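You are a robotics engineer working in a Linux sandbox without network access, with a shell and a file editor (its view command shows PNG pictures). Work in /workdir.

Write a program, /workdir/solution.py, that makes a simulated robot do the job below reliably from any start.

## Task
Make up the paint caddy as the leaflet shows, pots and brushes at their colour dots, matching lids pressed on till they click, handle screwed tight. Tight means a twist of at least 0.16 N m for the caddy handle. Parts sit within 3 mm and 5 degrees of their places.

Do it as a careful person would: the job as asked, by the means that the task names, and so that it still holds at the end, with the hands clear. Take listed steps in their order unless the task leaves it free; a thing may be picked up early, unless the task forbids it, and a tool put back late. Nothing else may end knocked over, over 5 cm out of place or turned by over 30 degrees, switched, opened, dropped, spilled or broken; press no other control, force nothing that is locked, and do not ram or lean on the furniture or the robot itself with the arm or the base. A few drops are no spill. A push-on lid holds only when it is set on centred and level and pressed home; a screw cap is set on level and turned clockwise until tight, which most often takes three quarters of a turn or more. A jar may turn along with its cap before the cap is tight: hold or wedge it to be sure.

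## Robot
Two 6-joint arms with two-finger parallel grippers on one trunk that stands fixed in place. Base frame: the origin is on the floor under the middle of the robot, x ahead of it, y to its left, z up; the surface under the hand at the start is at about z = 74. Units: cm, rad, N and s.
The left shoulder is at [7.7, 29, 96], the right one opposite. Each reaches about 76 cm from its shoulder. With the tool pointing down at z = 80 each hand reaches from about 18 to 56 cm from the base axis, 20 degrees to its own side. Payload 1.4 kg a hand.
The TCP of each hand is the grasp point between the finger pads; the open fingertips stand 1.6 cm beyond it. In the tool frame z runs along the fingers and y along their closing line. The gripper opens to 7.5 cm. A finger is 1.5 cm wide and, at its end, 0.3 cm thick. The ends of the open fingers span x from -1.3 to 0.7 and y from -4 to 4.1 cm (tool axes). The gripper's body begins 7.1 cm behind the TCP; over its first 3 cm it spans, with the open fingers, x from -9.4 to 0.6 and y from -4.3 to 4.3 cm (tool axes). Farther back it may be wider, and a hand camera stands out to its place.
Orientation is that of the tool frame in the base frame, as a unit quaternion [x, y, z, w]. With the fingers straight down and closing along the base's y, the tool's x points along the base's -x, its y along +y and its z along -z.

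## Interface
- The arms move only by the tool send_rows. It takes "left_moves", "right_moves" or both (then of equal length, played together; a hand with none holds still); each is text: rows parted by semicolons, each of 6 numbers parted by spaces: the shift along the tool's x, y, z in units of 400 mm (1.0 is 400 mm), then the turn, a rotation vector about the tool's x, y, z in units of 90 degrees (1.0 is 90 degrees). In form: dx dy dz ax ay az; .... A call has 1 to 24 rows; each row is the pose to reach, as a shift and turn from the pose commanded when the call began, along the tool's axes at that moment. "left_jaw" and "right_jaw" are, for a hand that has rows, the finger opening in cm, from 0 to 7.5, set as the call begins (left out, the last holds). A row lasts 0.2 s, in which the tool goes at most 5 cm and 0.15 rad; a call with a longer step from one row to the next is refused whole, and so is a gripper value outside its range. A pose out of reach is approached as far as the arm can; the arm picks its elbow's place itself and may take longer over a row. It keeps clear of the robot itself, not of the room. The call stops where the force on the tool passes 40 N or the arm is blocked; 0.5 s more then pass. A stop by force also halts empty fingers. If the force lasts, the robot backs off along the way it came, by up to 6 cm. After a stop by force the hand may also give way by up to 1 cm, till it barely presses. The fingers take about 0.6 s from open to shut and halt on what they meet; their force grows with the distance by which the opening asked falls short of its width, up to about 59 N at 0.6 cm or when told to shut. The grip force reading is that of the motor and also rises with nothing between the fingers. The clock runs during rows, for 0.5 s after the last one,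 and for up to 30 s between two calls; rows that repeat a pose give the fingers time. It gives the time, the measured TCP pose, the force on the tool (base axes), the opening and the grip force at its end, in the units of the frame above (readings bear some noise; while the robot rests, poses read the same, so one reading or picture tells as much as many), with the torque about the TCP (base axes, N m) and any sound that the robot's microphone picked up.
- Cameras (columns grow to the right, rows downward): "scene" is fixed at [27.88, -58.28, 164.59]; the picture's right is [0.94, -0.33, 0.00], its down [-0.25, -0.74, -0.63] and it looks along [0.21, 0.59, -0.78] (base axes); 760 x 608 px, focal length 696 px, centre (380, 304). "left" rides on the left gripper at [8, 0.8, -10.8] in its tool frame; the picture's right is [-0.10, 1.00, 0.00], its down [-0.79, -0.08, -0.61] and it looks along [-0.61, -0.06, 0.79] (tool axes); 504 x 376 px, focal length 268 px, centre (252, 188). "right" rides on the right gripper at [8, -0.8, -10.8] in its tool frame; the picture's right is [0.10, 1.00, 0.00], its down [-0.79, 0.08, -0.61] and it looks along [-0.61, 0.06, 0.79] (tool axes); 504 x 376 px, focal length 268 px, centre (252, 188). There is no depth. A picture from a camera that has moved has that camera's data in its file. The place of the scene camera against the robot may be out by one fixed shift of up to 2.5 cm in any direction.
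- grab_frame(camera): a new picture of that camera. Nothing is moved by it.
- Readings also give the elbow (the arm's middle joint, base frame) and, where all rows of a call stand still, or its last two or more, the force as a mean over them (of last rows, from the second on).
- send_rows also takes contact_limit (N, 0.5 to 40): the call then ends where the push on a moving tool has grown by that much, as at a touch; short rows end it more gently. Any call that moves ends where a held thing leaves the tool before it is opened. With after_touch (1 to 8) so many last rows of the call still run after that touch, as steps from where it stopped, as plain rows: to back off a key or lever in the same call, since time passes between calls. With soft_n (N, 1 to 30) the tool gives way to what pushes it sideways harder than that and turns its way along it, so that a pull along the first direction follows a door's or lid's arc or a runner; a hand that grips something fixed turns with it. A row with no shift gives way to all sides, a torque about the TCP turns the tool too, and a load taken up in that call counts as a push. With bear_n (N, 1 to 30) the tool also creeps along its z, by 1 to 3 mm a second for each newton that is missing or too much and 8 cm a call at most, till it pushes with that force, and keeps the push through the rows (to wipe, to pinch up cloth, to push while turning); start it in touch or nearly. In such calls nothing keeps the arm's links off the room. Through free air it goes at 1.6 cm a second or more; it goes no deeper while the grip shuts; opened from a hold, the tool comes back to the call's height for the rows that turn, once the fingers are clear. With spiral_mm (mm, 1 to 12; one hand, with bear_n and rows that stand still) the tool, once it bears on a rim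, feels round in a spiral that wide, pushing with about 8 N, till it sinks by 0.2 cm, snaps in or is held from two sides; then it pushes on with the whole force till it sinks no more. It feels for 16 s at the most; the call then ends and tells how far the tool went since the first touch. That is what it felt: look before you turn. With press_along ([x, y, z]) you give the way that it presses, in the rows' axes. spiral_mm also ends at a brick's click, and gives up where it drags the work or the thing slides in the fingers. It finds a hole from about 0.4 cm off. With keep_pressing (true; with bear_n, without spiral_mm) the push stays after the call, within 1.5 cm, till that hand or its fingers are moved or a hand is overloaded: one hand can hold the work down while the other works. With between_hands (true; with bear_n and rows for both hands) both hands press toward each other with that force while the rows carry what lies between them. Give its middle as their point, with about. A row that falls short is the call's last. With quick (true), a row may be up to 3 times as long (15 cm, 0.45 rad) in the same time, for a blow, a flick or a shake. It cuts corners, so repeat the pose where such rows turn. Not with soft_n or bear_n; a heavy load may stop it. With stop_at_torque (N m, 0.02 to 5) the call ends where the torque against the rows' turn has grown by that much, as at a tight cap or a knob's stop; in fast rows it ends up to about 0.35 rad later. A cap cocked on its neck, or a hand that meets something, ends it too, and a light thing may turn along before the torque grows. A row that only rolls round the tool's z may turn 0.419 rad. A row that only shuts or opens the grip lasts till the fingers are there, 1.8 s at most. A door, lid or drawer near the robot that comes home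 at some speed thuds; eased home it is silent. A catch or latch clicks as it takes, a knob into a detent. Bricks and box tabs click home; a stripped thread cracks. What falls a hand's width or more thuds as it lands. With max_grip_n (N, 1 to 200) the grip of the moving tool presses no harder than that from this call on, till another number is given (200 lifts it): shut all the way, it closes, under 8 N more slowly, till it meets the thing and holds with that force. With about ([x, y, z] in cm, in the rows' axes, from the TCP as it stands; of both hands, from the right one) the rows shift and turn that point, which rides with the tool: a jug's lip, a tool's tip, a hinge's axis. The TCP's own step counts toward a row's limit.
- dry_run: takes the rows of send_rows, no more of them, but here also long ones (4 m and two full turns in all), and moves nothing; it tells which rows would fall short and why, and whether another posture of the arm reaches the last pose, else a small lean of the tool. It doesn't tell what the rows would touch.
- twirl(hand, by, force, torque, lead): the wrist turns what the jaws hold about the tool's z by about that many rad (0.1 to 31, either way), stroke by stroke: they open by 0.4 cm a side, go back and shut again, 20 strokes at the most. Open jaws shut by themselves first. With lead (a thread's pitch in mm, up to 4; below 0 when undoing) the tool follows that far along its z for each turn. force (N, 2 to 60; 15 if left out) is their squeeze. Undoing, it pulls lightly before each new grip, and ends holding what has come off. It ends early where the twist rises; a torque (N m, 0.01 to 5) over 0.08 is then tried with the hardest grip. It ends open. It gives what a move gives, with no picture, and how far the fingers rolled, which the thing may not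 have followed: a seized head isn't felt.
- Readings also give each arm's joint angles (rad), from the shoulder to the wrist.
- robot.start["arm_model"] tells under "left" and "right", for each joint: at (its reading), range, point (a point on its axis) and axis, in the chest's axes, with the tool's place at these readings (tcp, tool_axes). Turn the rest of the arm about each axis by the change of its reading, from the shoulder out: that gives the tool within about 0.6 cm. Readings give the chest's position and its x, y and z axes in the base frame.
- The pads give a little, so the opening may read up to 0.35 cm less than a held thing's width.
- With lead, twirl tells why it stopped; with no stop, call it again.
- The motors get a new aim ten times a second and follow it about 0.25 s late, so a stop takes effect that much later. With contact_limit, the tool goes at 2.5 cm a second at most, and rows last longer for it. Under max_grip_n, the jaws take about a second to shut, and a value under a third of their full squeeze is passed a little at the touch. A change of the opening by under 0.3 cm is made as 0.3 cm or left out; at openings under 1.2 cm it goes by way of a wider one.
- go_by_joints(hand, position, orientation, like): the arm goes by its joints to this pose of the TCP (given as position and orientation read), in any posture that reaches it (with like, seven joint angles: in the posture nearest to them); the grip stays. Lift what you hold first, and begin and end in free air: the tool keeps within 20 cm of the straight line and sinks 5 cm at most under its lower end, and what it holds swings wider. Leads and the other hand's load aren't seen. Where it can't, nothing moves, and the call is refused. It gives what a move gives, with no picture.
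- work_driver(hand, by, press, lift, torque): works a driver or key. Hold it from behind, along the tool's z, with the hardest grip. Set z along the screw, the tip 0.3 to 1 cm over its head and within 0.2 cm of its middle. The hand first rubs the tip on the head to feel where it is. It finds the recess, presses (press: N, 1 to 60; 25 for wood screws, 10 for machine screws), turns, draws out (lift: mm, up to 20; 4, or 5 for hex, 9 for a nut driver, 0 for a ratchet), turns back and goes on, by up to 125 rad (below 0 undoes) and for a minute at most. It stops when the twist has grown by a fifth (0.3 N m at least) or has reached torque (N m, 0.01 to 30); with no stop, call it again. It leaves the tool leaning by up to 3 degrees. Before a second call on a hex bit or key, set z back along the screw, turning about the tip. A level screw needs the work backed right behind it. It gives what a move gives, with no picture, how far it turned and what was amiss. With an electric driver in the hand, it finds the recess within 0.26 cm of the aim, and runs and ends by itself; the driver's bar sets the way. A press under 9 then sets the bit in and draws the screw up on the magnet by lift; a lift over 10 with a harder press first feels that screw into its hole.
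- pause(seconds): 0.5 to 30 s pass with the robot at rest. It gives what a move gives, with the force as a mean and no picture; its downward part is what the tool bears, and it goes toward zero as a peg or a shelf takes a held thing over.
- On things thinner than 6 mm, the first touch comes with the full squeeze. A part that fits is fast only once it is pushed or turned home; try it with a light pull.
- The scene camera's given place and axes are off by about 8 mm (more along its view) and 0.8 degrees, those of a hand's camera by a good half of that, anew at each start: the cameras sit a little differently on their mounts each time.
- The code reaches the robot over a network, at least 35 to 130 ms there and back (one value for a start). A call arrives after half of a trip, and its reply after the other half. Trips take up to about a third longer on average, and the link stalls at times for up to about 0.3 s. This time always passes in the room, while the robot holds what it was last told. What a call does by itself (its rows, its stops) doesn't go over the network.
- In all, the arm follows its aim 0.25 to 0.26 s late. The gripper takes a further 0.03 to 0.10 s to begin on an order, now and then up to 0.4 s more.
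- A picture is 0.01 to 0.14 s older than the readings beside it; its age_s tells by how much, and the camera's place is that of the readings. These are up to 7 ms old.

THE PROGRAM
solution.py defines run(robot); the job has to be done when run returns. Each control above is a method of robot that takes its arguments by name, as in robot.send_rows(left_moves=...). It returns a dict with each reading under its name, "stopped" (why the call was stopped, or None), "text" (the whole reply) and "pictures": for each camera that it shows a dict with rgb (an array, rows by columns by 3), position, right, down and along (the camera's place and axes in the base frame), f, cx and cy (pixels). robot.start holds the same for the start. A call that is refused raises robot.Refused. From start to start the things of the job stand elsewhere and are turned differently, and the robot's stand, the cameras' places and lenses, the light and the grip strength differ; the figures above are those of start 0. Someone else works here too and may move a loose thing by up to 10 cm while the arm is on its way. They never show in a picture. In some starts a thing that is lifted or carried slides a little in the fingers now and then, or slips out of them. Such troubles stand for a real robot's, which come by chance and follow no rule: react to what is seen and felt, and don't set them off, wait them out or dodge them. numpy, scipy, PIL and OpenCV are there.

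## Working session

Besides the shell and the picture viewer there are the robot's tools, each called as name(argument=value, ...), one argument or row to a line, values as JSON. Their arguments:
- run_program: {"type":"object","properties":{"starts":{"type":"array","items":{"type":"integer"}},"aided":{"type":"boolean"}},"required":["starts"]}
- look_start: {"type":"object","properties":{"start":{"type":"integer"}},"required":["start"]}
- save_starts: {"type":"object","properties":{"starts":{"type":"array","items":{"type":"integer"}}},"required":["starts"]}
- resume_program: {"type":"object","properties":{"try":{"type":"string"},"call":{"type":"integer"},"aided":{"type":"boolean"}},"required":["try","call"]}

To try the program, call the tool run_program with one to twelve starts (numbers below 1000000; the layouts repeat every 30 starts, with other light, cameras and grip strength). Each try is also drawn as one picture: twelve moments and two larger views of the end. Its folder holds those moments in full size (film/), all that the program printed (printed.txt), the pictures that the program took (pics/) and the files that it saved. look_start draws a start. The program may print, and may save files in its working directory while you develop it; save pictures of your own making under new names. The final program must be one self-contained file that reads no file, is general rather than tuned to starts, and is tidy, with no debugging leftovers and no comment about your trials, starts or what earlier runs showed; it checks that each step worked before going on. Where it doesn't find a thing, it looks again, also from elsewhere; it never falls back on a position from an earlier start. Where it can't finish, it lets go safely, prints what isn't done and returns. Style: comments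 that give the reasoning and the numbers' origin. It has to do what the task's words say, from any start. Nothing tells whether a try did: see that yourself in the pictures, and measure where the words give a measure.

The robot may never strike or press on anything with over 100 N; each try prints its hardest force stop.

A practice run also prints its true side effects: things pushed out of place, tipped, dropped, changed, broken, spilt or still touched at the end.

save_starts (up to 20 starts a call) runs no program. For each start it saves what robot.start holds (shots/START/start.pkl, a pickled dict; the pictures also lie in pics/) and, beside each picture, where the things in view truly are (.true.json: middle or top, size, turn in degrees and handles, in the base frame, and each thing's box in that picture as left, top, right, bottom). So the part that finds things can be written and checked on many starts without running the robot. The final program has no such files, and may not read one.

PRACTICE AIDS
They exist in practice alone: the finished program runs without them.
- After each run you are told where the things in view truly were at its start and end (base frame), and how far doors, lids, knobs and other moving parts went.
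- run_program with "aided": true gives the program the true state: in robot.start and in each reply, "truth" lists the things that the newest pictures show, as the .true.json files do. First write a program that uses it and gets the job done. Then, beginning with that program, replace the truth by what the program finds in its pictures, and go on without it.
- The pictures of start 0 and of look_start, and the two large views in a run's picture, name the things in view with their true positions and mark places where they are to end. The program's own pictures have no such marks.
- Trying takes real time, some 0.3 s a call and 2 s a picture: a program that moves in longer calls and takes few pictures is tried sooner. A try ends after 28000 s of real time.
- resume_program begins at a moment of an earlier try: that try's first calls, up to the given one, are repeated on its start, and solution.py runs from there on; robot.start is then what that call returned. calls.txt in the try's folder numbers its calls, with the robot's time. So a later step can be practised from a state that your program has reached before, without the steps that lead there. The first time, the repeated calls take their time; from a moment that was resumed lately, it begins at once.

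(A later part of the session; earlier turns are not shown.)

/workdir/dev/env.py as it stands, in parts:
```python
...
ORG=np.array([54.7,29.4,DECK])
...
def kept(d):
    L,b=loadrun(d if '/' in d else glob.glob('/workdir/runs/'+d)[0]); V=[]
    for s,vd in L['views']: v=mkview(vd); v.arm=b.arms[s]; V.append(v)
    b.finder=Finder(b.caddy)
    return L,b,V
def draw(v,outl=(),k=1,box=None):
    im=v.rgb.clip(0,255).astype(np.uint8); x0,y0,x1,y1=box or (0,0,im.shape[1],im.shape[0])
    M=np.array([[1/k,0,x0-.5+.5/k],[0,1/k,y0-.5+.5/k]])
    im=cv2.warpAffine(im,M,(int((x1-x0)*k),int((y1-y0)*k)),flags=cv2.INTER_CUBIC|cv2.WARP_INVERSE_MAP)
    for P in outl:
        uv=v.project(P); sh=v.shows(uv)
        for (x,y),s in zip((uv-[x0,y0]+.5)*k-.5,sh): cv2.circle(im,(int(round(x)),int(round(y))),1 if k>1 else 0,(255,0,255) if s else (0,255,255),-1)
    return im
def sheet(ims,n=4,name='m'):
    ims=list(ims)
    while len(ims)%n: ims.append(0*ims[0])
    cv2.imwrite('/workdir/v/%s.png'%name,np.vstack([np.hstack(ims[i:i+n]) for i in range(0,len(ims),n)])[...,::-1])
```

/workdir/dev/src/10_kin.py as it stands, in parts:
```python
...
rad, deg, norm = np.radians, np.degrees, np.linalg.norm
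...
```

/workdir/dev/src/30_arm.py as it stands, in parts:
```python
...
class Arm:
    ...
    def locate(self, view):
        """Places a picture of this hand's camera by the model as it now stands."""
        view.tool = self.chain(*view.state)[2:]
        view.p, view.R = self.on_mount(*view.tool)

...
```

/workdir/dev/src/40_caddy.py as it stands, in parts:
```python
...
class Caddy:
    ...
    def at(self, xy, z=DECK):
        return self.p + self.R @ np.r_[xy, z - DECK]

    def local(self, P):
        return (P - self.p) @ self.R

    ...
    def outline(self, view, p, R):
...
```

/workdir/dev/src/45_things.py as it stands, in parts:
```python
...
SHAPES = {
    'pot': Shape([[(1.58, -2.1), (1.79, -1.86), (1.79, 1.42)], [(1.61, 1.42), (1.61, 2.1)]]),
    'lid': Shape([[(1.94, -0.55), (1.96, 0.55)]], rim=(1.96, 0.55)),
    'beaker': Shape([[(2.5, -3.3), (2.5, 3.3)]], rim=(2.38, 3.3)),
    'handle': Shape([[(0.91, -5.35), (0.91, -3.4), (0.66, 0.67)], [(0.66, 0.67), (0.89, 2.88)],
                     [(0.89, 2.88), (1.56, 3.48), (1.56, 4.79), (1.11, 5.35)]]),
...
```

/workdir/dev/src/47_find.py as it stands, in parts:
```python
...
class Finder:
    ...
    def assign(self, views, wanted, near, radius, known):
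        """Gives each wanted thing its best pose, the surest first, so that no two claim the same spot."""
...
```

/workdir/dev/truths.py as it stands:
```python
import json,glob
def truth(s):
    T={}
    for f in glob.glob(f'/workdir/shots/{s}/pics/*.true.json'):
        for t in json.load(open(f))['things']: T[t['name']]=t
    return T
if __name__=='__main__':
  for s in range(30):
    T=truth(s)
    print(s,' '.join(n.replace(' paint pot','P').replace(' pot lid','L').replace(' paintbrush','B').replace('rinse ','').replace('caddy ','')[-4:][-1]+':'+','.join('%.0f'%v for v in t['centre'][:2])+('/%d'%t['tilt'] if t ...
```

run_program(
  starts=[30,32,33,34,35,38,39,40,41,42,44,50],
  aided=true,
)

```text
start 30: the program ran to its end; ended at 136 s after 81 calls; force stops 0; side effects: none; picture: runs/016_start30/film.png
truly, at the start (base frame, cm): white paint pot middle [50.2, 37.4, 77.0], turned -49.0 degrees; yellow paint pot middle [33.0, 27.7, 76.1], turned -119.0 degrees; red paint pot middle [46.6, 51.7, 77.0], turned 37.0 degrees; blue paint pot middle [55.9, 28.6, 77.0], turned -81.0 degrees; green paint pot middle [27.5, 39.2, 76.1], turned -1.0 degrees; black paint pot middle [53.5, 48.0, 77.0], turned 158.0 degrees; orange paintbrush middle [61.2, -16.0, 83.3], turned -90.0 degrees; purple paintbrush middle [61.2, -12.0, 83.3], turned -90.0 degrees; teal paintbrush middle [61.2, -20.0, 83.3], turned -90.0 degrees; rinse beaker middle [68.0, -13.8, 78.2], turned 75.0 degrees; white pot lid middle [42.9, -23.3, 75.2], turned -19.0 degrees; yellow pot lid middle [54.2, -12.0, 75.4], turned -90.0 degrees; red pot lid middle [49.8, -34.0, 75.4], turned -170.0 degrees; blue pot lid middle [54.2, -28.0, 75.4], turned -90.0 degrees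; green pot lid middle [33.1, -15.9, 74.5], turned -22.0 degrees; black pot lid middle [54.2, -20.0, 75.4], turned -90.0 degrees
truly, at the end (base frame, cm): white paint pot middle [50.2, 37.4, 77.0], turned -49.0 degrees; yellow paint pot middle [33.0, 27.7, 76.1], turned -119.0 degrees; red paint pot middle [46.6, 51.7, 77.0], turned 37.0 degrees; blue paint pot middle [55.9, 28.6, 77.0], turned -81.0 degrees; green paint pot middle [27.5, 39.2, 76.1], turned -1.0 degrees; black paint pot middle [53.5, 48.0, 77.0], turned 158.0 degrees; orange paintbrush middle [61.2, -16.0, 83.3], turned -90.0 degrees; purple paintbrush middle [61.2, -12.0, 83.3], turned -90.0 degrees; teal paintbrush middle [61.2, -20.0, 83.3], turned -90.0 degrees; rinse beaker middle [68.0, -13.8, 78.2], turned 75.0 degrees; white pot lid middle [42.9, -23.3, 75.2], turned -19.0 degrees; yellow pot lid middle [54.2, -12.0, 75.4], turned -90.0 degrees; red pot lid middle [49.8, -34.0, 75.4], turned -170.0 degrees; blue pot lid middle [54.2, -28.0, 75.4], turned -90.0 degrees; green pot lid middle [33.1, -15.9, 74.5], turned -22.0 degrees; black pot lid middle [54.2, -20.0, 75.4], turned -90.0 degrees

start 32: the program ran to its end; ended at 122 s after 77 calls; force stops 0; side effects: none; picture: runs/016_start32/film.png
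truly, at the start (base frame, cm): white paint pot middle [52.6, 32.8, 77.0], turned -62.0 degrees; yellow paint pot middle [39.7, 26.3, 75.8], turned 86.0 degrees; red paint pot middle [37.3, 43.0, 76.1], turned -47.0 degrees; blue paint pot middle [52.8, 22.4, 77.0], turned 42.0 degrees; green paint pot middle [31.0, 30.5, 76.1], turned 64.0 degrees; black paint pot middle [54.5, 44.1, 77.0], turned 163.0 degrees; orange paintbrush middle [61.2, -21.0, 83.3], turned -90.0 degrees; purple paintbrush middle [61.2, -17.0, 83.3], turned -90.0 degrees; teal paintbrush middle [61.2, -25.0, 83.3], turned -90.0 degrees; rinse beaker middle [68.7, -35.7, 78.2], turned 119.0 degrees; white pot lid middle [28.6, -16.1, 74.5], turned 142.0 degrees; yellow pot lid middle [53.7, -19.2, 75.4], turned 153.0 degrees; red pot lid middle [40.8, -31.0, 74.5], turned 74.0 degrees; blue pot lid middle [54.3, -35.9, 75.4], turned 93.0 degrees; green pot lid middle [39.4, -18.4, 74.5], turned 41.0 degrees; black pot lid middle [48.3, -26.9, 75.4], turned -144.0 degrees
truly, at the end (base frame, cm): white paint pot middle [52.6, 32.8, 77.0], turned -62.0 degrees; yellow paint pot middle [39.7, 26.3, 75.8], turned 86.0 degrees; red paint pot middle [37.3, 43.0, 76.1], turned -47.0 degrees; blue paint pot middle [52.8, 22.4, 77.0], turned 42.0 degrees; green paint pot middle [31.0, 30.5, 76.1], turned 64.0 degrees; black paint pot middle [54.5, 44.1, 77.0], turned 163.0 degrees; orange paintbrush middle [61.2, -21.0, 83.3], turned -90.0 degrees; purple paintbrush middle [61.2, -17.0, 83.3], turned -90.0 degrees; teal paintbrush middle [61.2, -25.0, 83.3], turned -90.0 degrees; rinse beaker middle [68.7, -35.7, 78.2], turned 119.0 degrees; white pot lid middle [28.6, -16.1, 74.5], turned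 142.0 degrees; yellow pot lid middle [53.7, -19.2, 75.4], turned 153.0 degrees; red pot lid middle [40.8, -31.0, 74.5], turned 74.0 degrees; blue pot lid middle [54.3, -35.9, 75.4], turned 93.0 degrees; green pot lid middle [39.4, -18.4, 74.5], turned 41.0 degrees; black pot lid middle [48.3, -26.9, 75.4], turned -144.0 degrees

start 33: the program ran to its end; ended at 118 s after 77 calls; force stops 0; side effects: none; picture: runs/016_start33/film.png
truly, at the start (base frame, cm): white paint pot middle [50.7, 36.5, 77.0], turned -5.0 degrees; yellow paint pot middle [39.5, 26.5, 75.8], turned -86.0 degrees; red paint pot middle [36.0, 46.9, 76.1], turned 99.0 degrees; blue paint pot middle [51.2, 30.6, 77.0], turned 21.0 degrees; green paint pot middle [42.0, 36.9, 76.5], turned -125.0 degrees; black paint pot middle [54.0, 44.7, 77.0], turned 111.0 degrees; orange paintbrush middle [61.2, -16.0, 83.3], turned -90.0 degrees; purple paintbrush middle [61.2, -12.0, 83.3], turned -90.0 degrees; teal paintbrush middle [61.2, -20.0, 83.3], turned -90.0 degrees; rinse beaker middle [66.9, -13.8, 78.2], turned -12.0 degrees; white pot lid middle [35.7, -8.0, 74.5], turned 128.0 degrees; yellow pot lid middle [54.2, -12.0, 75.4], turned -90.0 degrees; red pot lid middle [27.9, -24.9, 74.5], turned -93.0 degrees; blue pot lid middle [53.4, -32.7, 75.4], turned -49.0 degrees; green pot lid middle [43.0, -14.1, 75.2], turned 33.0 degrees; black pot lid middle [50.7, -19.1, 75.4], turned 119.0 degrees
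truly, at the end (base frame, cm): white paint pot middle [50.7, 36.5, 77.0], turned -5.0 degrees; yellow paint pot middle [39.5, 26.5, 75.8], turned -86.0 degrees; red paint pot middle [36.0, 46.9, 76.1], turned 99.0 degrees; blue paint pot middle [51.2, 30.6, 77.0], turned 21.0 degrees; green paint pot middle [42.0, 36.9, 76.5], turned -125.0 degrees; black paint pot middle [54.0, 44.7, 77.0], turned 111.0 degrees; orange paintbrush middle [61.2, -16.0, 83.3], turned -90.0 degrees; purple paintbrush middle [61.2, -12.0, 83.3], turned -90.0 degrees; teal paintbrush middle [61.2, -20.0, 83.3], turned -90.0 degrees; rinse beaker middle [66.9, -13.8, 78.2], turned -12.0 degrees; white pot lid middle [35.7, -8.0, 74.5], turned 128.0 degrees; yellow pot lid middle [54.2, -12.0, 75.4], turned -90.0 degrees; red pot lid middle [27.9, -24.9, 74.5], turned -93.0 degrees; blue pot lid middle [53.4, -32.7, 75.4], turned -49.0 degrees; green pot lid middle [43.0, -14.1, 75.2], turned 33.0 degrees; black pot lid middle [50.7, -19.1, 75.4], turned 119.0 degrees

start 34: the program ran to its end; ended at 120 s after 77 calls; force stops 0; side effects: none; picture: runs/016_start34/film.png
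truly, at the start (base frame, cm): white paint pot middle [53.4, 26.1, 77.0], turned 105.0 degrees; yellow paint pot middle [44.7, 21.9, 77.0], turned -151.0 degrees; red paint pot middle [48.3, 40.4, 77.0], turned 38.0 degrees; blue paint pot middle [54.7, 20.0, 77.0], turned -90.0 degrees; green paint pot middle [35.4, 25.0, 76.1], turned -23.0 degrees; black paint pot middle [54.9, 47.7, 75.8], turned 176.0 degrees; orange paintbrush middle [61.2, -26.0, 83.3], turned -90.0 degrees; purple paintbrush middle [61.2, -22.0, 83.3], turned -90.0 degrees; teal paintbrush middle [61.2, -30.0, 83.3], turned -90.0 degrees; rinse beaker middle [66.3, -36.4, 78.2], turned -135.0 degrees; white pot lid middle [46.3, -26.8, 75.4], turned -164.0 degrees; yellow pot lid middle [53.9, -23.7, 75.4], turned -82.0 degrees; red pot lid middle [34.6, -41.7, 74.5], turned 72.0 degrees; blue pot lid middle [54.2, -38.0, 75.4], turned -90.0 degrees; green pot lid middle [35.0, -4.4, 74.5], turned -74.0 degrees; black pot lid middle [52.9, -30.7, 75.4], turned 8.0 degrees
truly, at the end (base frame, cm): white paint pot middle [53.4, 26.1, 77.0], turned 105.0 degrees; yellow paint pot middle [44.7, 21.9, 77.0], turned -151.0 degrees; red paint pot middle [48.3, 40.4, 77.0], turned 38.0 degrees; blue paint pot middle [54.7, 20.0, 77.0], turned -90.0 degrees; green paint pot middle [35.4, 25.0, 76.1], turned -23.0 degrees; black paint pot middle [54.9, 47.7, 75.8], turned 176.0 degrees; orange paintbrush middle [61.2, -26.0, 83.3], turned -90.0 degrees; purple paintbrush middle [61.2, -22.0, 83.3], turned -90.0 degrees; teal paintbrush middle [61.2, -30.0, 83.3], turned -90.0 degrees; rinse beaker middle [66.3, -36.4, 78.2], turned -135.0 degrees; white pot lid middle [46.3, -26.8, 75.4],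 turned -164.0 degrees; yellow pot lid middle [53.9, -23.7, 75.4], turned -82.0 degrees; red pot lid middle [34.6, -41.7, 74.5], turned 72.0 degrees; blue pot lid middle [54.2, -38.0, 75.4], turned -90.0 degrees; green pot lid middle [35.0, -4.4, 74.5], turned -74.0 degrees; black pot lid middle [52.9, -30.7, 75.4], turned 8.0 degrees

start 35: the program ran to its end; ended at 121 s after 77 calls; force stops 0; side effects: none; picture: runs/016_start35/film.png
truly, at the start (base frame, cm): white paint pot middle [54.5, 30.5, 77.0], turned -17.0 degrees; yellow paint pot middle [46.7, 25.0, 77.0], turned -90.0 degrees; red paint pot middle [46.0, 52.3, 75.8], turned -2.0 degrees; blue paint pot middle [52.5, 23.5, 77.0], turned 139.0 degrees; green paint pot middle [45.5, 38.4, 77.0], turned -134.0 degrees; black paint pot middle [55.0, 43.7, 77.0], turned 92.0 degrees; orange paintbrush middle [61.2, -21.0, 83.3], turned -90.0 degrees; purple paintbrush middle [61.2, -17.0, 83.3], turned -90.0 degrees; teal paintbrush middle [61.2, -25.0, 83.3], turned -90.0 degrees; rinse beaker middle [66.3, -26.9, 78.2], turned -10.0 degrees; white pot lid middle [46.6, -21.5, 75.4], turned -75.0 degrees; yellow pot lid middle [48.9, -15.1, 75.4], turned 154.0 degrees; red pot lid middle [35.0, -24.5, 74.5], turned -87.0 degrees; blue pot lid middle [50.6, -33.2, 75.4], turned -17.0 degrees; green pot lid middle [37.0, -5.5, 74.5], turned -105.0 degrees; black pot lid middle [54.2, -25.0, 75.4], turned -90.0 degrees
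truly, at the end (base frame, cm): white paint pot middle [54.5, 30.5, 77.0], turned -17.0 degrees; yellow paint pot middle [46.7, 25.0, 77.0], turned -90.0 degrees; red paint pot middle [46.0, 52.3, 75.8], turned -2.0 degrees; blue paint pot middle [52.5, 23.5, 77.0], turned 139.0 degrees; green paint pot middle [45.5, 38.4, 77.0], turned -134.0 degrees; black paint pot middle [55.0, 43.7, 77.0], turned 92.0 degrees; orange paintbrush middle [61.2, -21.0, 83.3], turned -90.0 degrees; purple paintbrush middle [61.2, -17.0, 83.3], turned -90.0 degrees; teal paintbrush middle [61.2, -25.0, 83.3], turned -90.0 degrees; rinse beaker middle [66.3, -26.9, 78.2], turned -10.0 degrees; white pot lid middle [46.6, -21.5, 75.4], turned -75.0 degrees; yellow pot lid middle [48.9, -15.1, 75.4], turned 154.0 degrees; red pot lid middle [35.0, -24.5, 74.5], turned -87.0 degrees; blue pot lid middle [50.6, -33.2, 75.4], turned -17.0 degrees; green pot lid middle [37.0, -5.5, 74.5], turned -105.0 degrees; black pot lid middle [54.2, -25.0, 75.4], turned -90.0 degrees

start 38: the program ran to its end; ended at 123 s after 77 calls; force stops 0; side effects: none; picture: runs/016_start38/film.png
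truly, at the start (base frame, cm): white paint pot middle [52.2, 38.7, 77.0], turned 24.0 degrees; yellow paint pot middle [38.3, 28.6, 76.1], turned 147.0 degrees; red paint pot middle [33.6, 49.2, 76.1], turned 145.0 degrees; blue paint pot middle [51.7, 30.3, 77.0], turned -122.0 degrees; green paint pot middle [39.1, 41.4, 75.8], turned 84.0 degrees; black paint pot middle [48.7, 48.7, 77.0], turned 79.0 degrees; orange paintbrush middle [61.2, -16.0, 83.3], turned -90.0 degrees; purple paintbrush middle [61.2, -12.0, 83.3], turned -90.0 degrees; teal paintbrush middle [61.2, -20.0, 83.3], turned -90.0 degrees; rinse beaker middle [69.3, -26.3, 78.2], turned -84.0 degrees; white pot lid middle [32.0, -9.4, 74.5], turned -41.0 degrees; yellow pot lid middle [54.2, -12.0, 75.4], turned -90.0 degrees; red pot lid middle [35.6, -25.2, 74.5], turned 98.0 degrees; blue pot lid middle [54.2, -28.0, 75.4], turned -90.0 degrees; green pot lid middle [46.7, -12.0, 75.4], turned -90.0 degrees; black pot lid middle [54.2, -20.0, 75.4], turned -90.0 degrees
truly, at the end (base frame, cm): white paint pot middle [52.2, 38.7, 77.0], turned 24.0 degrees; yellow paint pot middle [38.3, 28.6, 76.1], turned 147.0 degrees; red paint pot middle [33.6, 49.2, 76.1], turned 145.0 degrees; blue paint pot middle [51.7, 30.3, 77.0], turned -122.0 degrees; green paint pot middle [39.1, 41.4, 75.8], turned 84.0 degrees; black paint pot middle [48.7, 48.7, 77.0], turned 79.0 degrees; orange paintbrush middle [61.2, -16.0, 83.3], turned -90.0 degrees; purple paintbrush middle [61.2, -12.0, 83.3], turned -90.0 degrees; teal paintbrush middle [61.2, -20.0, 83.3], turned -90.0 degrees; rinse beaker middle [69.3, -26.3, 78.2], turned -84.0 degrees; white pot lid middle [32.0, -9.4, 74.5], turned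 -41.0 degrees; yellow pot lid middle [54.2, -12.0, 75.4], turned -90.0 degrees; red pot lid middle [35.6, -25.2, 74.5], turned 98.0 degrees; blue pot lid middle [54.2, -28.0, 75.4], turned -90.0 degrees; green pot lid middle [46.7, -12.0, 75.4], turned -90.0 degrees; black pot lid middle [54.2, -20.0, 75.4], turned -90.0 degrees

start 39: the program ran to its end; ended at 120 s after 77 calls; force stops 0; side effects: none; picture: runs/016_start39/film.png
truly, at the start (base frame, cm): white paint pot middle [54.7, 38.0, 77.0], turned -90.0 degrees; yellow paint pot middle [46.6, 27.5, 77.0], turned 159.0 degrees; red paint pot middle [49.2, 51.6, 77.0], turned -21.0 degrees; blue paint pot middle [54.7, 30.0, 77.0], turned -90.0 degrees; green paint pot middle [31.0, 41.2, 76.1], turned 83.0 degrees; black paint pot middle [54.7, 46.0, 77.0], turned -90.0 degrees; orange paintbrush middle [61.2, -16.0, 83.3], turned -90.0 degrees; purple paintbrush middle [61.2, -12.0, 83.3], turned -90.0 degrees; teal paintbrush middle [61.2, -20.0, 83.3], turned -90.0 degrees; rinse beaker middle [69.9, -19.2, 78.2], turned -52.0 degrees; white pot lid middle [43.1, -22.9, 75.3], turned -61.0 degrees; yellow pot lid middle [51.9, -10.9, 75.4], turned 163.0 degrees; red pot lid middle [28.7, -27.8, 74.5], turned 30.0 degrees; blue pot lid middle [54.2, -28.0, 75.4], turned -90.0 degrees; green pot lid middle [27.7, 4.2, 74.5], turned -48.0 degrees; black pot lid middle [49.7, -17.8, 75.4], turned 15.0 degrees
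truly, at the end (base frame, cm): white paint pot middle [54.7, 38.0, 77.0], turned -90.0 degrees; yellow paint pot middle [46.6, 27.5, 77.0], turned 159.0 degrees; red paint pot middle [49.2, 51.6, 77.0], turned -21.0 degrees; blue paint pot middle [54.7, 30.0, 77.0], turned -90.0 degrees; green paint pot middle [31.0, 41.2, 76.1], turned 83.0 degrees; black paint pot middle [54.7, 46.0, 77.0], turned -90.0 degrees; orange paintbrush middle [61.2, -16.0, 83.3], turned -90.0 degrees; purple paintbrush middle [61.2, -12.0, 83.3], turned -90.0 degrees; teal paintbrush middle [61.2, -20.0, 83.3], turned -90.0 degrees; rinse beaker middle [69.9, -19.2, 78.2], turned -52.0 degrees; white pot lid middle [43.1, -22.9, 75.3], turned -61.0 degrees; yellow pot lid middle [51.9, -10.9, 75.4], turned 163.0 degrees; red pot lid middle [28.7, -27.8, 74.5], turned 30.0 degrees; blue pot lid middle [54.2, -28.0, 75.4], turned -90.0 degrees; green pot lid middle [27.7, 4.2, 74.5], turned -48.0 degrees; black pot lid middle [49.7, -17.8, 75.4], turned 15.0 degrees

start 40: the program ran to its end; ended at 120 s after 77 calls; force stops 0; side effects: none; picture: runs/016_start40/film.png
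truly, at the start (base frame, cm): white paint pot middle [54.9, 38.6, 77.0], turned 95.0 degrees; yellow paint pot middle [39.0, 34.7, 75.8], turned 84.0 degrees; red paint pot middle [47.1, 49.1, 77.0], turned 1.0 degrees; blue paint pot middle [54.6, 31.1, 77.0], turned 93.0 degrees; green paint pot middle [32.0, 33.6, 76.1], turned -94.0 degrees; black paint pot middle [51.6, 57.3, 77.0], turned 69.0 degrees; orange paintbrush middle [61.2, -11.0, 83.3], turned -90.0 degrees; purple paintbrush middle [61.2, -7.0, 83.3], turned -90.0 degrees; teal paintbrush middle [61.2, -15.0, 83.3], turned -90.0 degrees; rinse beaker middle [71.1, -10.1, 78.2], turned 73.0 degrees; white pot lid middle [38.5, -18.5, 74.5], turned 158.0 degrees; yellow pot lid middle [54.2, -7.0, 75.4], turned -90.0 degrees; red pot lid middle [50.2, -30.2, 75.4], turned 58.0 degrees; blue pot lid middle [54.2, -23.0, 75.4], turned -90.0 degrees; green pot lid middle [40.3, -11.8, 74.5], turned 3.0 degrees; black pot lid middle [55.0, -16.8, 75.4], turned -128.0 degrees
truly, at the end (base frame, cm): white paint pot middle [54.9, 38.6, 77.0], turned 95.0 degrees; yellow paint pot middle [39.0, 34.7, 75.8], turned 84.0 degrees; red paint pot middle [47.1, 49.1, 77.0], turned 1.0 degrees; blue paint pot middle [54.6, 31.1, 77.0], turned 93.0 degrees; green paint pot middle [32.0, 33.6, 76.1], turned -94.0 degrees; black paint pot middle [51.6, 57.3, 77.0], turned 69.0 degrees; orange paintbrush middle [61.2, -11.0, 83.3], turned -90.0 degrees; purple paintbrush middle [61.2, -7.0, 83.3], turned -90.0 degrees; teal paintbrush middle [61.2, -15.0, 83.3], turned -90.0 degrees; rinse beaker middle [71.1, -10.1, 78.2], turned 73.0 degrees; white pot lid middle [38.5, -18.5, 74.5], turned 158.0 degrees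; yellow pot lid middle [54.2, -7.0, 75.4], turned -90.0 degrees; red pot lid middle [50.2, -30.2, 75.4], turned 58.0 degrees; blue pot lid middle [54.2, -23.0, 75.4], turned -90.0 degrees; green pot lid middle [40.3, -11.8, 74.5], turned 3.0 degrees; black pot lid middle [55.0, -16.8, 75.4], turned -128.0 degrees

start 41: the program ran to its end; ended at 128 s after 81 calls; force stops 0; side effects: none; picture: runs/016_start41/film.png
truly, at the start (base frame, cm): white paint pot middle [54.7, 28.0, 77.0], turned -90.0 degrees; yellow paint pot middle [48.2, 21.7, 77.0], turned -127.0 degrees; red paint pot middle [46.0, 41.7, 77.0], turned -13.0 degrees; blue paint pot middle [54.7, 20.0, 77.0], turned -90.0 degrees; green paint pot middle [31.7, 34.9, 76.1], turned 165.0 degrees; black paint pot middle [52.6, 38.5, 77.0], turned 70.0 degrees; orange paintbrush middle [61.2, -26.0, 83.3], turned -90.0 degrees; purple paintbrush middle [61.2, -22.0, 83.3], turned -90.0 degrees; teal paintbrush middle [61.2, -30.0, 83.3], turned -90.0 degrees; rinse beaker middle [67.1, -30.3, 78.2], turned 64.0 degrees; white pot lid middle [46.7, -30.0, 75.4], turned -90.0 degrees; yellow pot lid middle [54.2, -22.0, 75.4], turned -90.0 degrees; red pot lid middle [35.6, -31.9, 74.5], turned 43.0 degrees; blue pot lid middle [54.6, -40.5, 75.4], turned -30.0 degrees; green pot lid middle [37.6, -2.9, 74.5], turned -36.0 degrees; black pot lid middle [54.3, -29.2, 75.4], turned -149.0 degrees
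truly, at the end (base frame, cm): white paint pot middle [54.7, 28.0, 77.0], turned -90.0 degrees; yellow paint pot middle [48.2, 21.7, 77.0], turned -127.0 degrees; red paint pot middle [46.0, 41.7, 77.0], turned -13.0 degrees; blue paint pot middle [54.7, 20.0, 77.0], turned -90.0 degrees; green paint pot middle [31.7, 34.9, 76.1], turned 165.0 degrees; black paint pot middle [52.6, 38.5, 77.0], turned 70.0 degrees; orange paintbrush middle [61.2, -26.0, 83.3], turned -90.0 degrees; purple paintbrush middle [61.2, -22.0, 83.3], turned -90.0 degrees; teal paintbrush middle [61.2, -30.0, 83.3], turned -90.0 degrees; rinse beaker middle [67.1, -30.3, 78.2], turned 64.0 degrees; white pot lid middle [46.7, -30.0, 75.4], turned -90.0 degrees; yellow pot lid middle [54.2, -22.0, 75.4], turned -90.0 degrees; red pot lid middle [35.6, -31.9, 74.5], turned 43.0 degrees; blue pot lid middle [54.6, -40.5, 75.4], turned -30.0 degrees; green pot lid middle [37.6, -2.9, 74.5], turned -36.0 degrees; black pot lid middle [54.3, -29.2, 75.4], turned -149.0 degrees

start 42: the program ran to its end; ended at 118 s after 77 calls; force stops 0; side effects: none; picture: runs/016_start42/film.png
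truly, at the start (base frame, cm): white paint pot middle [50.7, 40.5, 77.0], turned 176.0 degrees; yellow paint pot middle [40.9, 28.7, 76.1], turned 11.0 degrees; red paint pot middle [30.0, 47.2, 76.1], turned -122.0 degrees; blue paint pot middle [54.9, 32.7, 77.0], turned -163.0 degrees; green paint pot middle [32.6, 37.5, 76.1], turned -162.0 degrees; black paint pot middle [54.7, 51.0, 77.0], turned -90.0 degrees; orange paintbrush middle [61.2, -11.0, 83.3], turned -90.0 degrees; purple paintbrush middle [61.2, -7.0, 83.3], turned -90.0 degrees; teal paintbrush middle [61.2, -15.0, 83.3], turned -90.0 degrees; rinse beaker middle [70.5, -14.3, 78.2], turned 167.0 degrees; white pot lid middle [45.0, -11.8, 75.4], turned -173.0 degrees; yellow pot lid middle [51.8, -9.0, 75.4], turned 28.0 degrees; red pot lid middle [47.1, -26.5, 75.4], turned 50.0 degrees; blue pot lid middle [54.2, -23.0, 75.4], turned -90.0 degrees; green pot lid middle [30.8, 2.7, 74.5], turned 171.0 degrees; black pot lid middle [54.6, -17.0, 75.4], turned -130.0 degrees
truly, at the end (base frame, cm): white paint pot middle [50.7, 40.5, 77.0], turned 176.0 degrees; yellow paint pot middle [40.9, 28.7, 76.1], turned 11.0 degrees; red paint pot middle [30.0, 47.2, 76.1], turned -122.0 degrees; blue paint pot middle [54.9, 32.7, 77.0], turned -163.0 degrees; green paint pot middle [32.6, 37.5, 76.1], turned -162.0 degrees; black paint pot middle [54.7, 51.0, 77.0], turned -90.0 degrees; orange paintbrush middle [61.2, -11.0, 83.3], turned -90.0 degrees; purple paintbrush middle [61.2, -7.0, 83.3], turned -90.0 degrees; teal paintbrush middle [61.2, -15.0, 83.3], turned -90.0 degrees; rinse beaker middle [70.5, -14.3, 78.2], turned 167.0 degrees; white pot lid middle [45.0, -11.8, 75.4],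 turned -173.0 degrees; yellow pot lid middle [51.8, -9.0, 75.4], turned 28.0 degrees; red pot lid middle [47.1, -26.5, 75.4], turned 50.0 degrees; blue pot lid middle [54.2, -23.0, 75.4], turned -90.0 degrees; green pot lid middle [30.8, 2.7, 74.5], turned 171.0 degrees; black pot lid middle [54.6, -17.0, 75.4], turned -130.0 degrees

start 44: the program ran to its end; ended at 118 s after 77 calls; force stops 0; side effects: none; picture: runs/016_start44/film.png
truly, at the start (base frame, cm): white paint pot middle [54.7, 38.0, 77.0], turned -90.0 degrees; yellow paint pot middle [38.7, 28.5, 75.8], turned 90.0 degrees; red paint pot middle [36.4, 47.3, 76.1], turned -149.0 degrees; blue paint pot middle [54.7, 30.0, 77.0], turned -90.0 degrees; green paint pot middle [25.0, 25.4, 76.1], turned -8.0 degrees; black paint pot middle [50.9, 45.1, 77.0], turned 115.0 degrees; orange paintbrush middle [61.2, -16.0, 83.3], turned -90.0 degrees; purple paintbrush middle [61.2, -12.0, 83.3], turned -90.0 degrees; teal paintbrush middle [61.2, -20.0, 83.3], turned -90.0 degrees; rinse beaker middle [67.5, -26.3, 78.2], turned -54.0 degrees; white pot lid middle [34.4, -12.9, 74.5], turned -11.0 degrees; yellow pot lid middle [54.2, -12.0, 75.4], turned -90.0 degrees; red pot lid middle [37.3, -27.5, 74.5], turned -116.0 degrees; blue pot lid middle [54.2, -28.0, 75.4], turned -90.0 degrees; green pot lid middle [46.7, -12.0, 75.4], turned -90.0 degrees; black pot lid middle [52.9, -19.3, 75.4], turned -28.0 degrees
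truly, at the end (base frame, cm): white paint pot middle [54.7, 38.0, 77.0], turned -90.0 degrees; yellow paint pot middle [38.7, 28.5, 75.8], turned 90.0 degrees; red paint pot middle [36.4, 47.3, 76.1], turned -149.0 degrees; blue paint pot middle [54.7, 30.0, 77.0], turned -90.0 degrees; green paint pot middle [25.0, 25.4, 76.1], turned -8.0 degrees; black paint pot middle [50.9, 45.1, 77.0], turned 115.0 degrees; orange paintbrush middle [61.2, -16.0, 83.3], turned -90.0 degrees; purple paintbrush middle [61.2, -12.0, 83.3], turned -90.0 degrees; teal paintbrush middle [61.2, -20.0, 83.3], turned -90.0 degrees; rinse beaker middle [67.5, -26.3, 78.2], turned -54.0 degrees; yellow pot lid middle [54.2, -12.0, 75.4], turned -90.0 degrees; red pot lid middle [37.3, -27.5, 74.5], turned -116.0 degrees; blue pot lid middle [54.2, -28.0, 75.4], turned -90.0 degrees; green pot lid middle [46.7, -12.0, 75.4], turned -90.0 degrees; black pot lid middle [52.9, -19.3, 75.4], turned -28.0 degrees; caddy handle middle [63.7, 38.7, 76.2], turned -7.0 degrees

start 50: the program ran to its end; ended at 127 s after 81 calls; force stops 0; side effects: none; picture: runs/016_start50/film.png
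truly, at the start (base frame, cm): white paint pot middle [53.4, 35.8, 77.0], turned 101.0 degrees; yellow paint pot middle [44.1, 27.1, 77.0], turned -33.0 degrees; red paint pot middle [39.4, 48.0, 75.8], turned -94.0 degrees; blue paint pot middle [54.7, 30.0, 77.0], turned -90.0 degrees; green paint pot middle [30.7, 21.9, 76.1], turned -122.0 degrees; black paint pot middle [57.0, 56.7, 75.8], turned -4.0 degrees; orange paintbrush middle [61.2, -16.0, 83.3], turned -90.0 degrees; purple paintbrush middle [61.2, -12.0, 83.3], turned -90.0 degrees; teal paintbrush middle [61.2, -20.0, 83.3], turned -90.0 degrees; rinse beaker middle [70.0, -27.8, 78.2], turned 49.0 degrees; white pot lid middle [47.6, -16.2, 75.4], turned 177.0 degrees; yellow pot lid middle [55.4, -10.5, 75.4], turned -159.0 degrees; red pot lid middle [28.2, -15.9, 74.5], turned -14.0 degrees; blue pot lid middle [51.9, -29.3, 75.4], turned -70.0 degrees; green pot lid middle [31.3, -6.1, 74.5], turned -171.0 degrees; black pot lid middle [54.2, -20.0, 75.4], turned -90.0 degrees
truly, at the end (base frame, cm): white paint pot middle [53.4, 35.8, 77.0], turned 101.0 degrees; yellow paint pot middle [44.1, 27.1, 77.0], turned -33.0 degrees; red paint pot middle [39.4, 48.0, 75.8], turned -94.0 degrees; blue paint pot middle [54.7, 30.0, 77.0], turned -90.0 degrees; green paint pot middle [30.7, 21.9, 76.1], turned -122.0 degrees; black paint pot middle [57.0, 56.7, 75.8], turned -4.0 degrees; orange paintbrush middle [61.2, -16.0, 83.3], turned -90.0 degrees; purple paintbrush middle [61.2, -12.0, 83.3], turned -90.0 degrees; teal paintbrush middle [61.2, -20.0, 83.3], turned -90.0 degrees; rinse beaker middle [70.0, -27.8, 78.2], turned 49.0 degrees; white pot lid middle [47.6, -16.2, 75.4],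 turned 177.0 degrees; yellow pot lid middle [55.4, -10.5, 75.4], turned -159.0 degrees; blue pot lid middle [51.9, -29.3, 75.4], turned -70.0 degrees; green pot lid middle [31.3, -6.1, 74.5], turned -171.0 degrees; black pot lid middle [54.2, -20.0, 75.4], turned -90.0 degrees; caddy handle middle [62.3, 41.1, 76.2], turned 8.0 degrees
```

```bash
cd /workdir/dev; cat ../runs/016_start{30,32,50}/out.txt; cat >> env.py <<'EOF'
def tname(n): return tuple(n.replace('paint pot','pot').replace('pot lid','lid').replace('paintbrush','brush').replace('rinse','grey').replace('caddy','brown').split()[::-1])
def truthat(L,b,call=None):
    T={}
    for r in [L['start']]+[l['r'] for l in L['log'][:call]]:
        for t in r.get('truth') or []: T[tname(t['name'])]=dict(t)
    off=[t for t in L['start']['truth'] if t['name']=='orange paintbrush'][0]['centre'][1]
    for t in T.values(): t['p']=b.caddy.p+b.caddy.R@(np.array(t['centre'])-ORG-[0,off,0])
    return T
EOF
cat > t31.py <<'EOF'
from env import *
L,b,V=kept(sys.argv[1]); T=truthat(L,b); ims=[]; print(len(T),len(V),[len(a.sightings) for a in b.arms.values()])
for i in eval(sys.argv[2]):
    v=V[i]; v.arm.locate(v); o=[]
    for (k,c),t in T.items():
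        if (t['p']-v.p)@v.R[:,2]>5 and t['tilt']<30: o.append(SHAPES[k].outline(v,t['p'],np.eye(3))[0])
    im=draw(v,o)[::-1,::-1].copy(); cv2.putText(im,'%d %s'%(i,v.arm.side),(4,14),0,.5,(255,0,0)); ims.append(im)
sheet(ims)
EOF
python t31.py 016_start33 "[0,2,6,7,8,9,10,11,18,19,20,21,22,23,14,17]"
```

```text
6
6
6
6
6
6
16 24 [10, 12]
```

View /workdir/v/m.png

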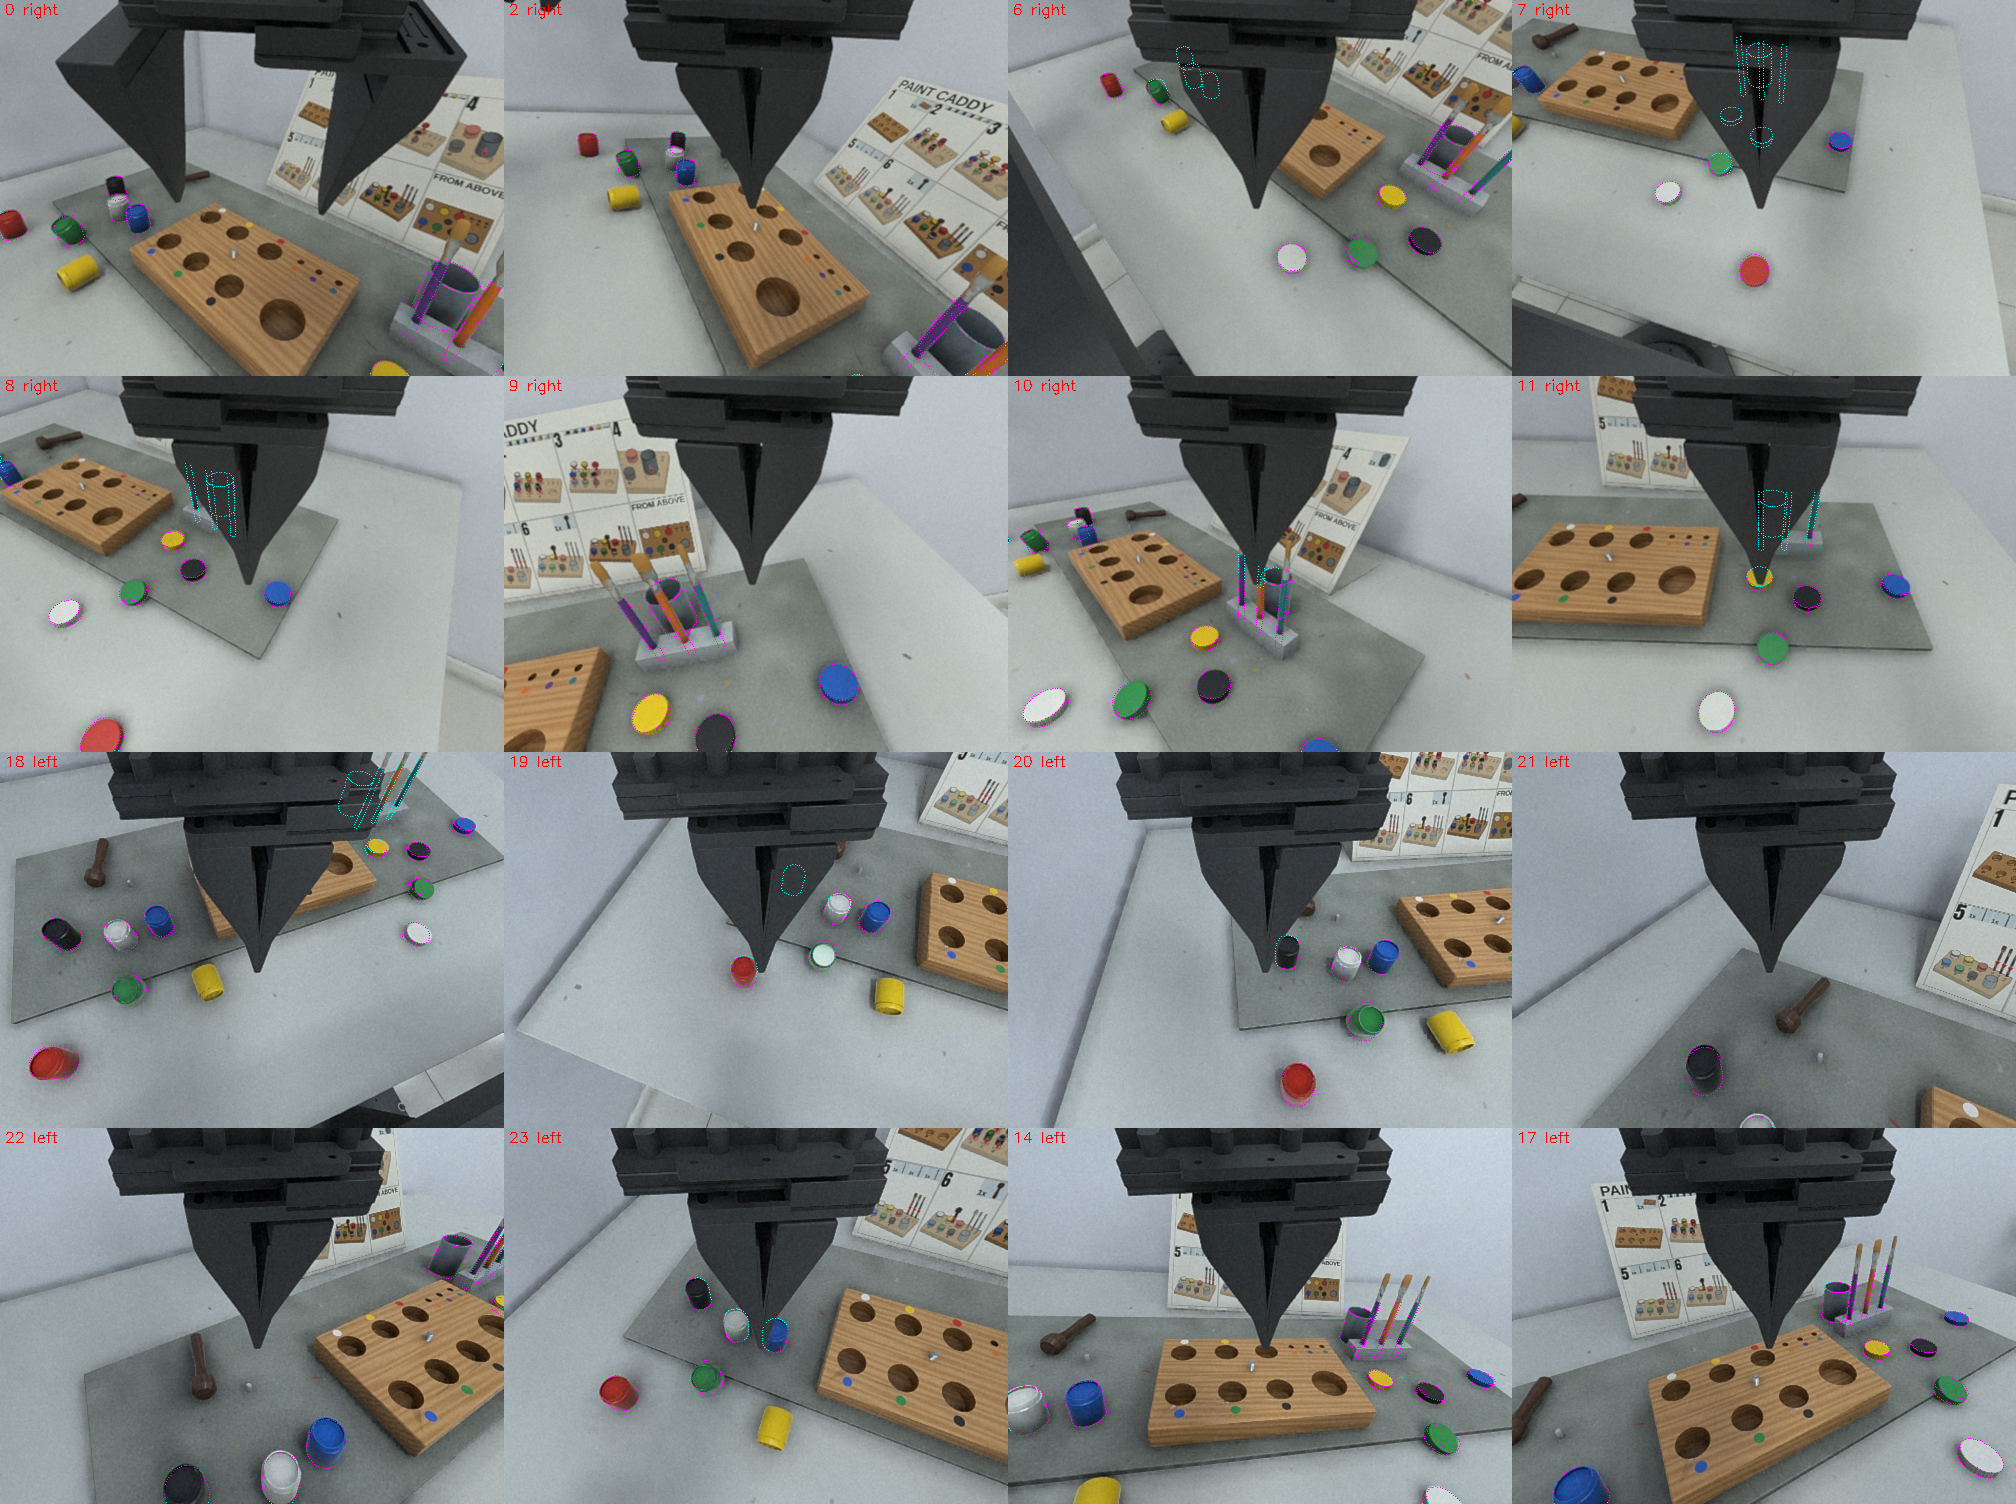

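```bash
cd /workdir/dev; cat > t32.py <<'EOF'
from env import *
from multiprocessing import Pool
def one(d):
    L,b,V=kept(d); T=truthat(L,b)
    for v in V: v.arm.locate(v)
    t0=time.time(); things=list(b.things.values())
    miss=b.finder.assign(V,things,b.caddy.at((-9,-4)),65,[])
    out=[d.split('_')[-1]+' %.0fs'%(time.time()-t0)]; rs=[]
    for k,th in b.things.items():
        t=T.get(k)
        if th.p is None: out.append('MISS '+th.name); continue
        rs.append('%.2f'%th.rating)
        if not t: out.append('(%s %s %.0f r%.2f)'%(th.name,b.caddy.local(th.p).round(0),deg(np.arccos(th.R[2,2])),th.rating)); continue
        e=norm(th.p-t['p']); tl=deg(np.arccos(th.R[2,2]))
        if e>.5 or abs(tl-t['tilt'])>8: out.append('%s e%.1f tilt %.0f/%d r%.2f'%(th.name,e,tl,t['tilt'],th.rating))
    return ' | '.join(out)+'\n     '+' '.join(rs)
if __name__=='__main__':
    cv2.setNumThreads(1)
    with Pool(2) as p:
        for r in p.imap(one,sorted(glob.glob('/workdir/runs/'+sys.argv[1]))): print(r)
EOF
OMP_NUM_THREADS=1 OPENBLAS_NUM_THREADS=1 python t32.py '016*'
```

```text
start30 30s | white pot e61.1 tilt 31/0 r0.69 | green pot e55.5 tilt 1/0 r0.55 | MISS orange brush | teal brush e0.7 tilt 7/0 r0.54 | grey beaker e0.5 tilt 2/0 r0.62
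     0.62 0.62 0.69 0.75 0.55 0.66 0.80 0.80 0.80 0.76 0.81 0.76 0.60 0.54 0.62 0.57
start32 29s | red pot e74.0 tilt 15/0 r0.55 | green pot e49.7 tilt 3/0 r0.53 | MISS orange brush | MISS purple brush | MISS teal brush | (brown handle [11. 20. -2.] 85 r0.64)
     0.55 0.88 0.52 0.80 0.53 0.64 0.83 0.80 0.71 0.73 0.85 0.76 0.71 0.64
start33 35s | green pot e51.0 tilt 28/20 r0.42 | MISS orange brush | MISS purple brush | MISS teal brush | (brown handle [14. 25. -2.] 86 r0.57)
     0.51 0.88 0.50 0.71 0.42 0.58 0.80 0.83 0.68 0.74 0.80 0.79 0.43 0.57
start34 35s | MISS orange brush | purple brush e1.6 tilt 1/0 r0.40
     0.68 0.73 0.63 0.82 0.46 0.64 0.80 0.81 0.78 0.73 0.79 0.74 0.40 0.60 0.63 0.53
start35 35s | white pot e44.9 tilt 91/0 r0.56 | orange brush e0.6 tilt 2/0 r0.68 | purple brush e10.6 tilt 104/0 r0.41 | teal brush e0.8 tilt 1/0 r0.58 | (brown handle [15. 23. -2.] 86 r0.49)
     0.87 0.79 0.56 0.80 0.60 0.56 0.88 0.81 0.81 0.76 0.79 0.79 0.68 0.41 0.58 0.57 0.49
start38 34s | red pot e74.4 tilt 4/0 r0.57 | orange brush e1.0 tilt 2/0 r0.55 | MISS purple brush | teal brush e1.3 tilt 1/0 r0.45
     0.57 0.65 0.68 0.80 0.85 0.67 0.86 0.82 0.71 0.76 0.80 0.75 0.55 0.45 0.72 0.72
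start39 31s | white pot e61.9 tilt 30/0 r0.60 | MISS orange brush | MISS purple brush | MISS teal brush | (brown handle [11. 25. -2.] 87 r0.69)
     0.75 0.75 0.60 0.74 0.49 0.65 0.79 0.83 0.79 0.76 0.81 0.78 0.60 0.69
start40 30s | green lid e0.1 tilt 20/0 r0.86 | MISS orange brush | MISS purple brush | MISS teal brush | (brown handle [ 6. 25. -2.] 86 r0.69)
     0.72 0.87 0.56 0.68 0.54 0.63 0.74 0.83 0.70 0.74 0.86 0.79 0.55 0.69
start41 29s | MISS green pot | MISS orange brush | MISS purple brush | MISS teal brush
     0.72 0.75 0.64 0.74 0.60 0.83 0.81 0.77 0.74 0.80 0.70 0.56 0.41
start42 29s | red pot e75.9 tilt 28/0 r0.57 | yellow pot e0.6 tilt 19/0 r0.66 | MISS orange brush | MISS purple brush | (brown handle [ 9. 24. -2.] 86 r0.67)
     0.57 0.66 0.70 0.78 0.49 0.64 0.78 0.80 0.80 0.73 0.81 0.79 0.61 0.73 0.67
start44 30s | red pot e75.0 tilt 2/0 r0.52 | white pot e55.0 tilt 7/0 r0.54 | MISS orange brush | MISS teal brush
     0.52 0.86 0.54 0.77 0.61 0.68 0.85 0.82 0.79 0.75 0.77 0.78 0.65 0.63 0.44
start50 30s | yellow pot e0.3 tilt 17/0 r0.68 | MISS orange brush | MISS purple brush
     0.88 0.68 0.59 0.85 0.56 0.60 0.84 0.81 0.78 0.75 0.80 0.77 0.60 0.72 0.64
```

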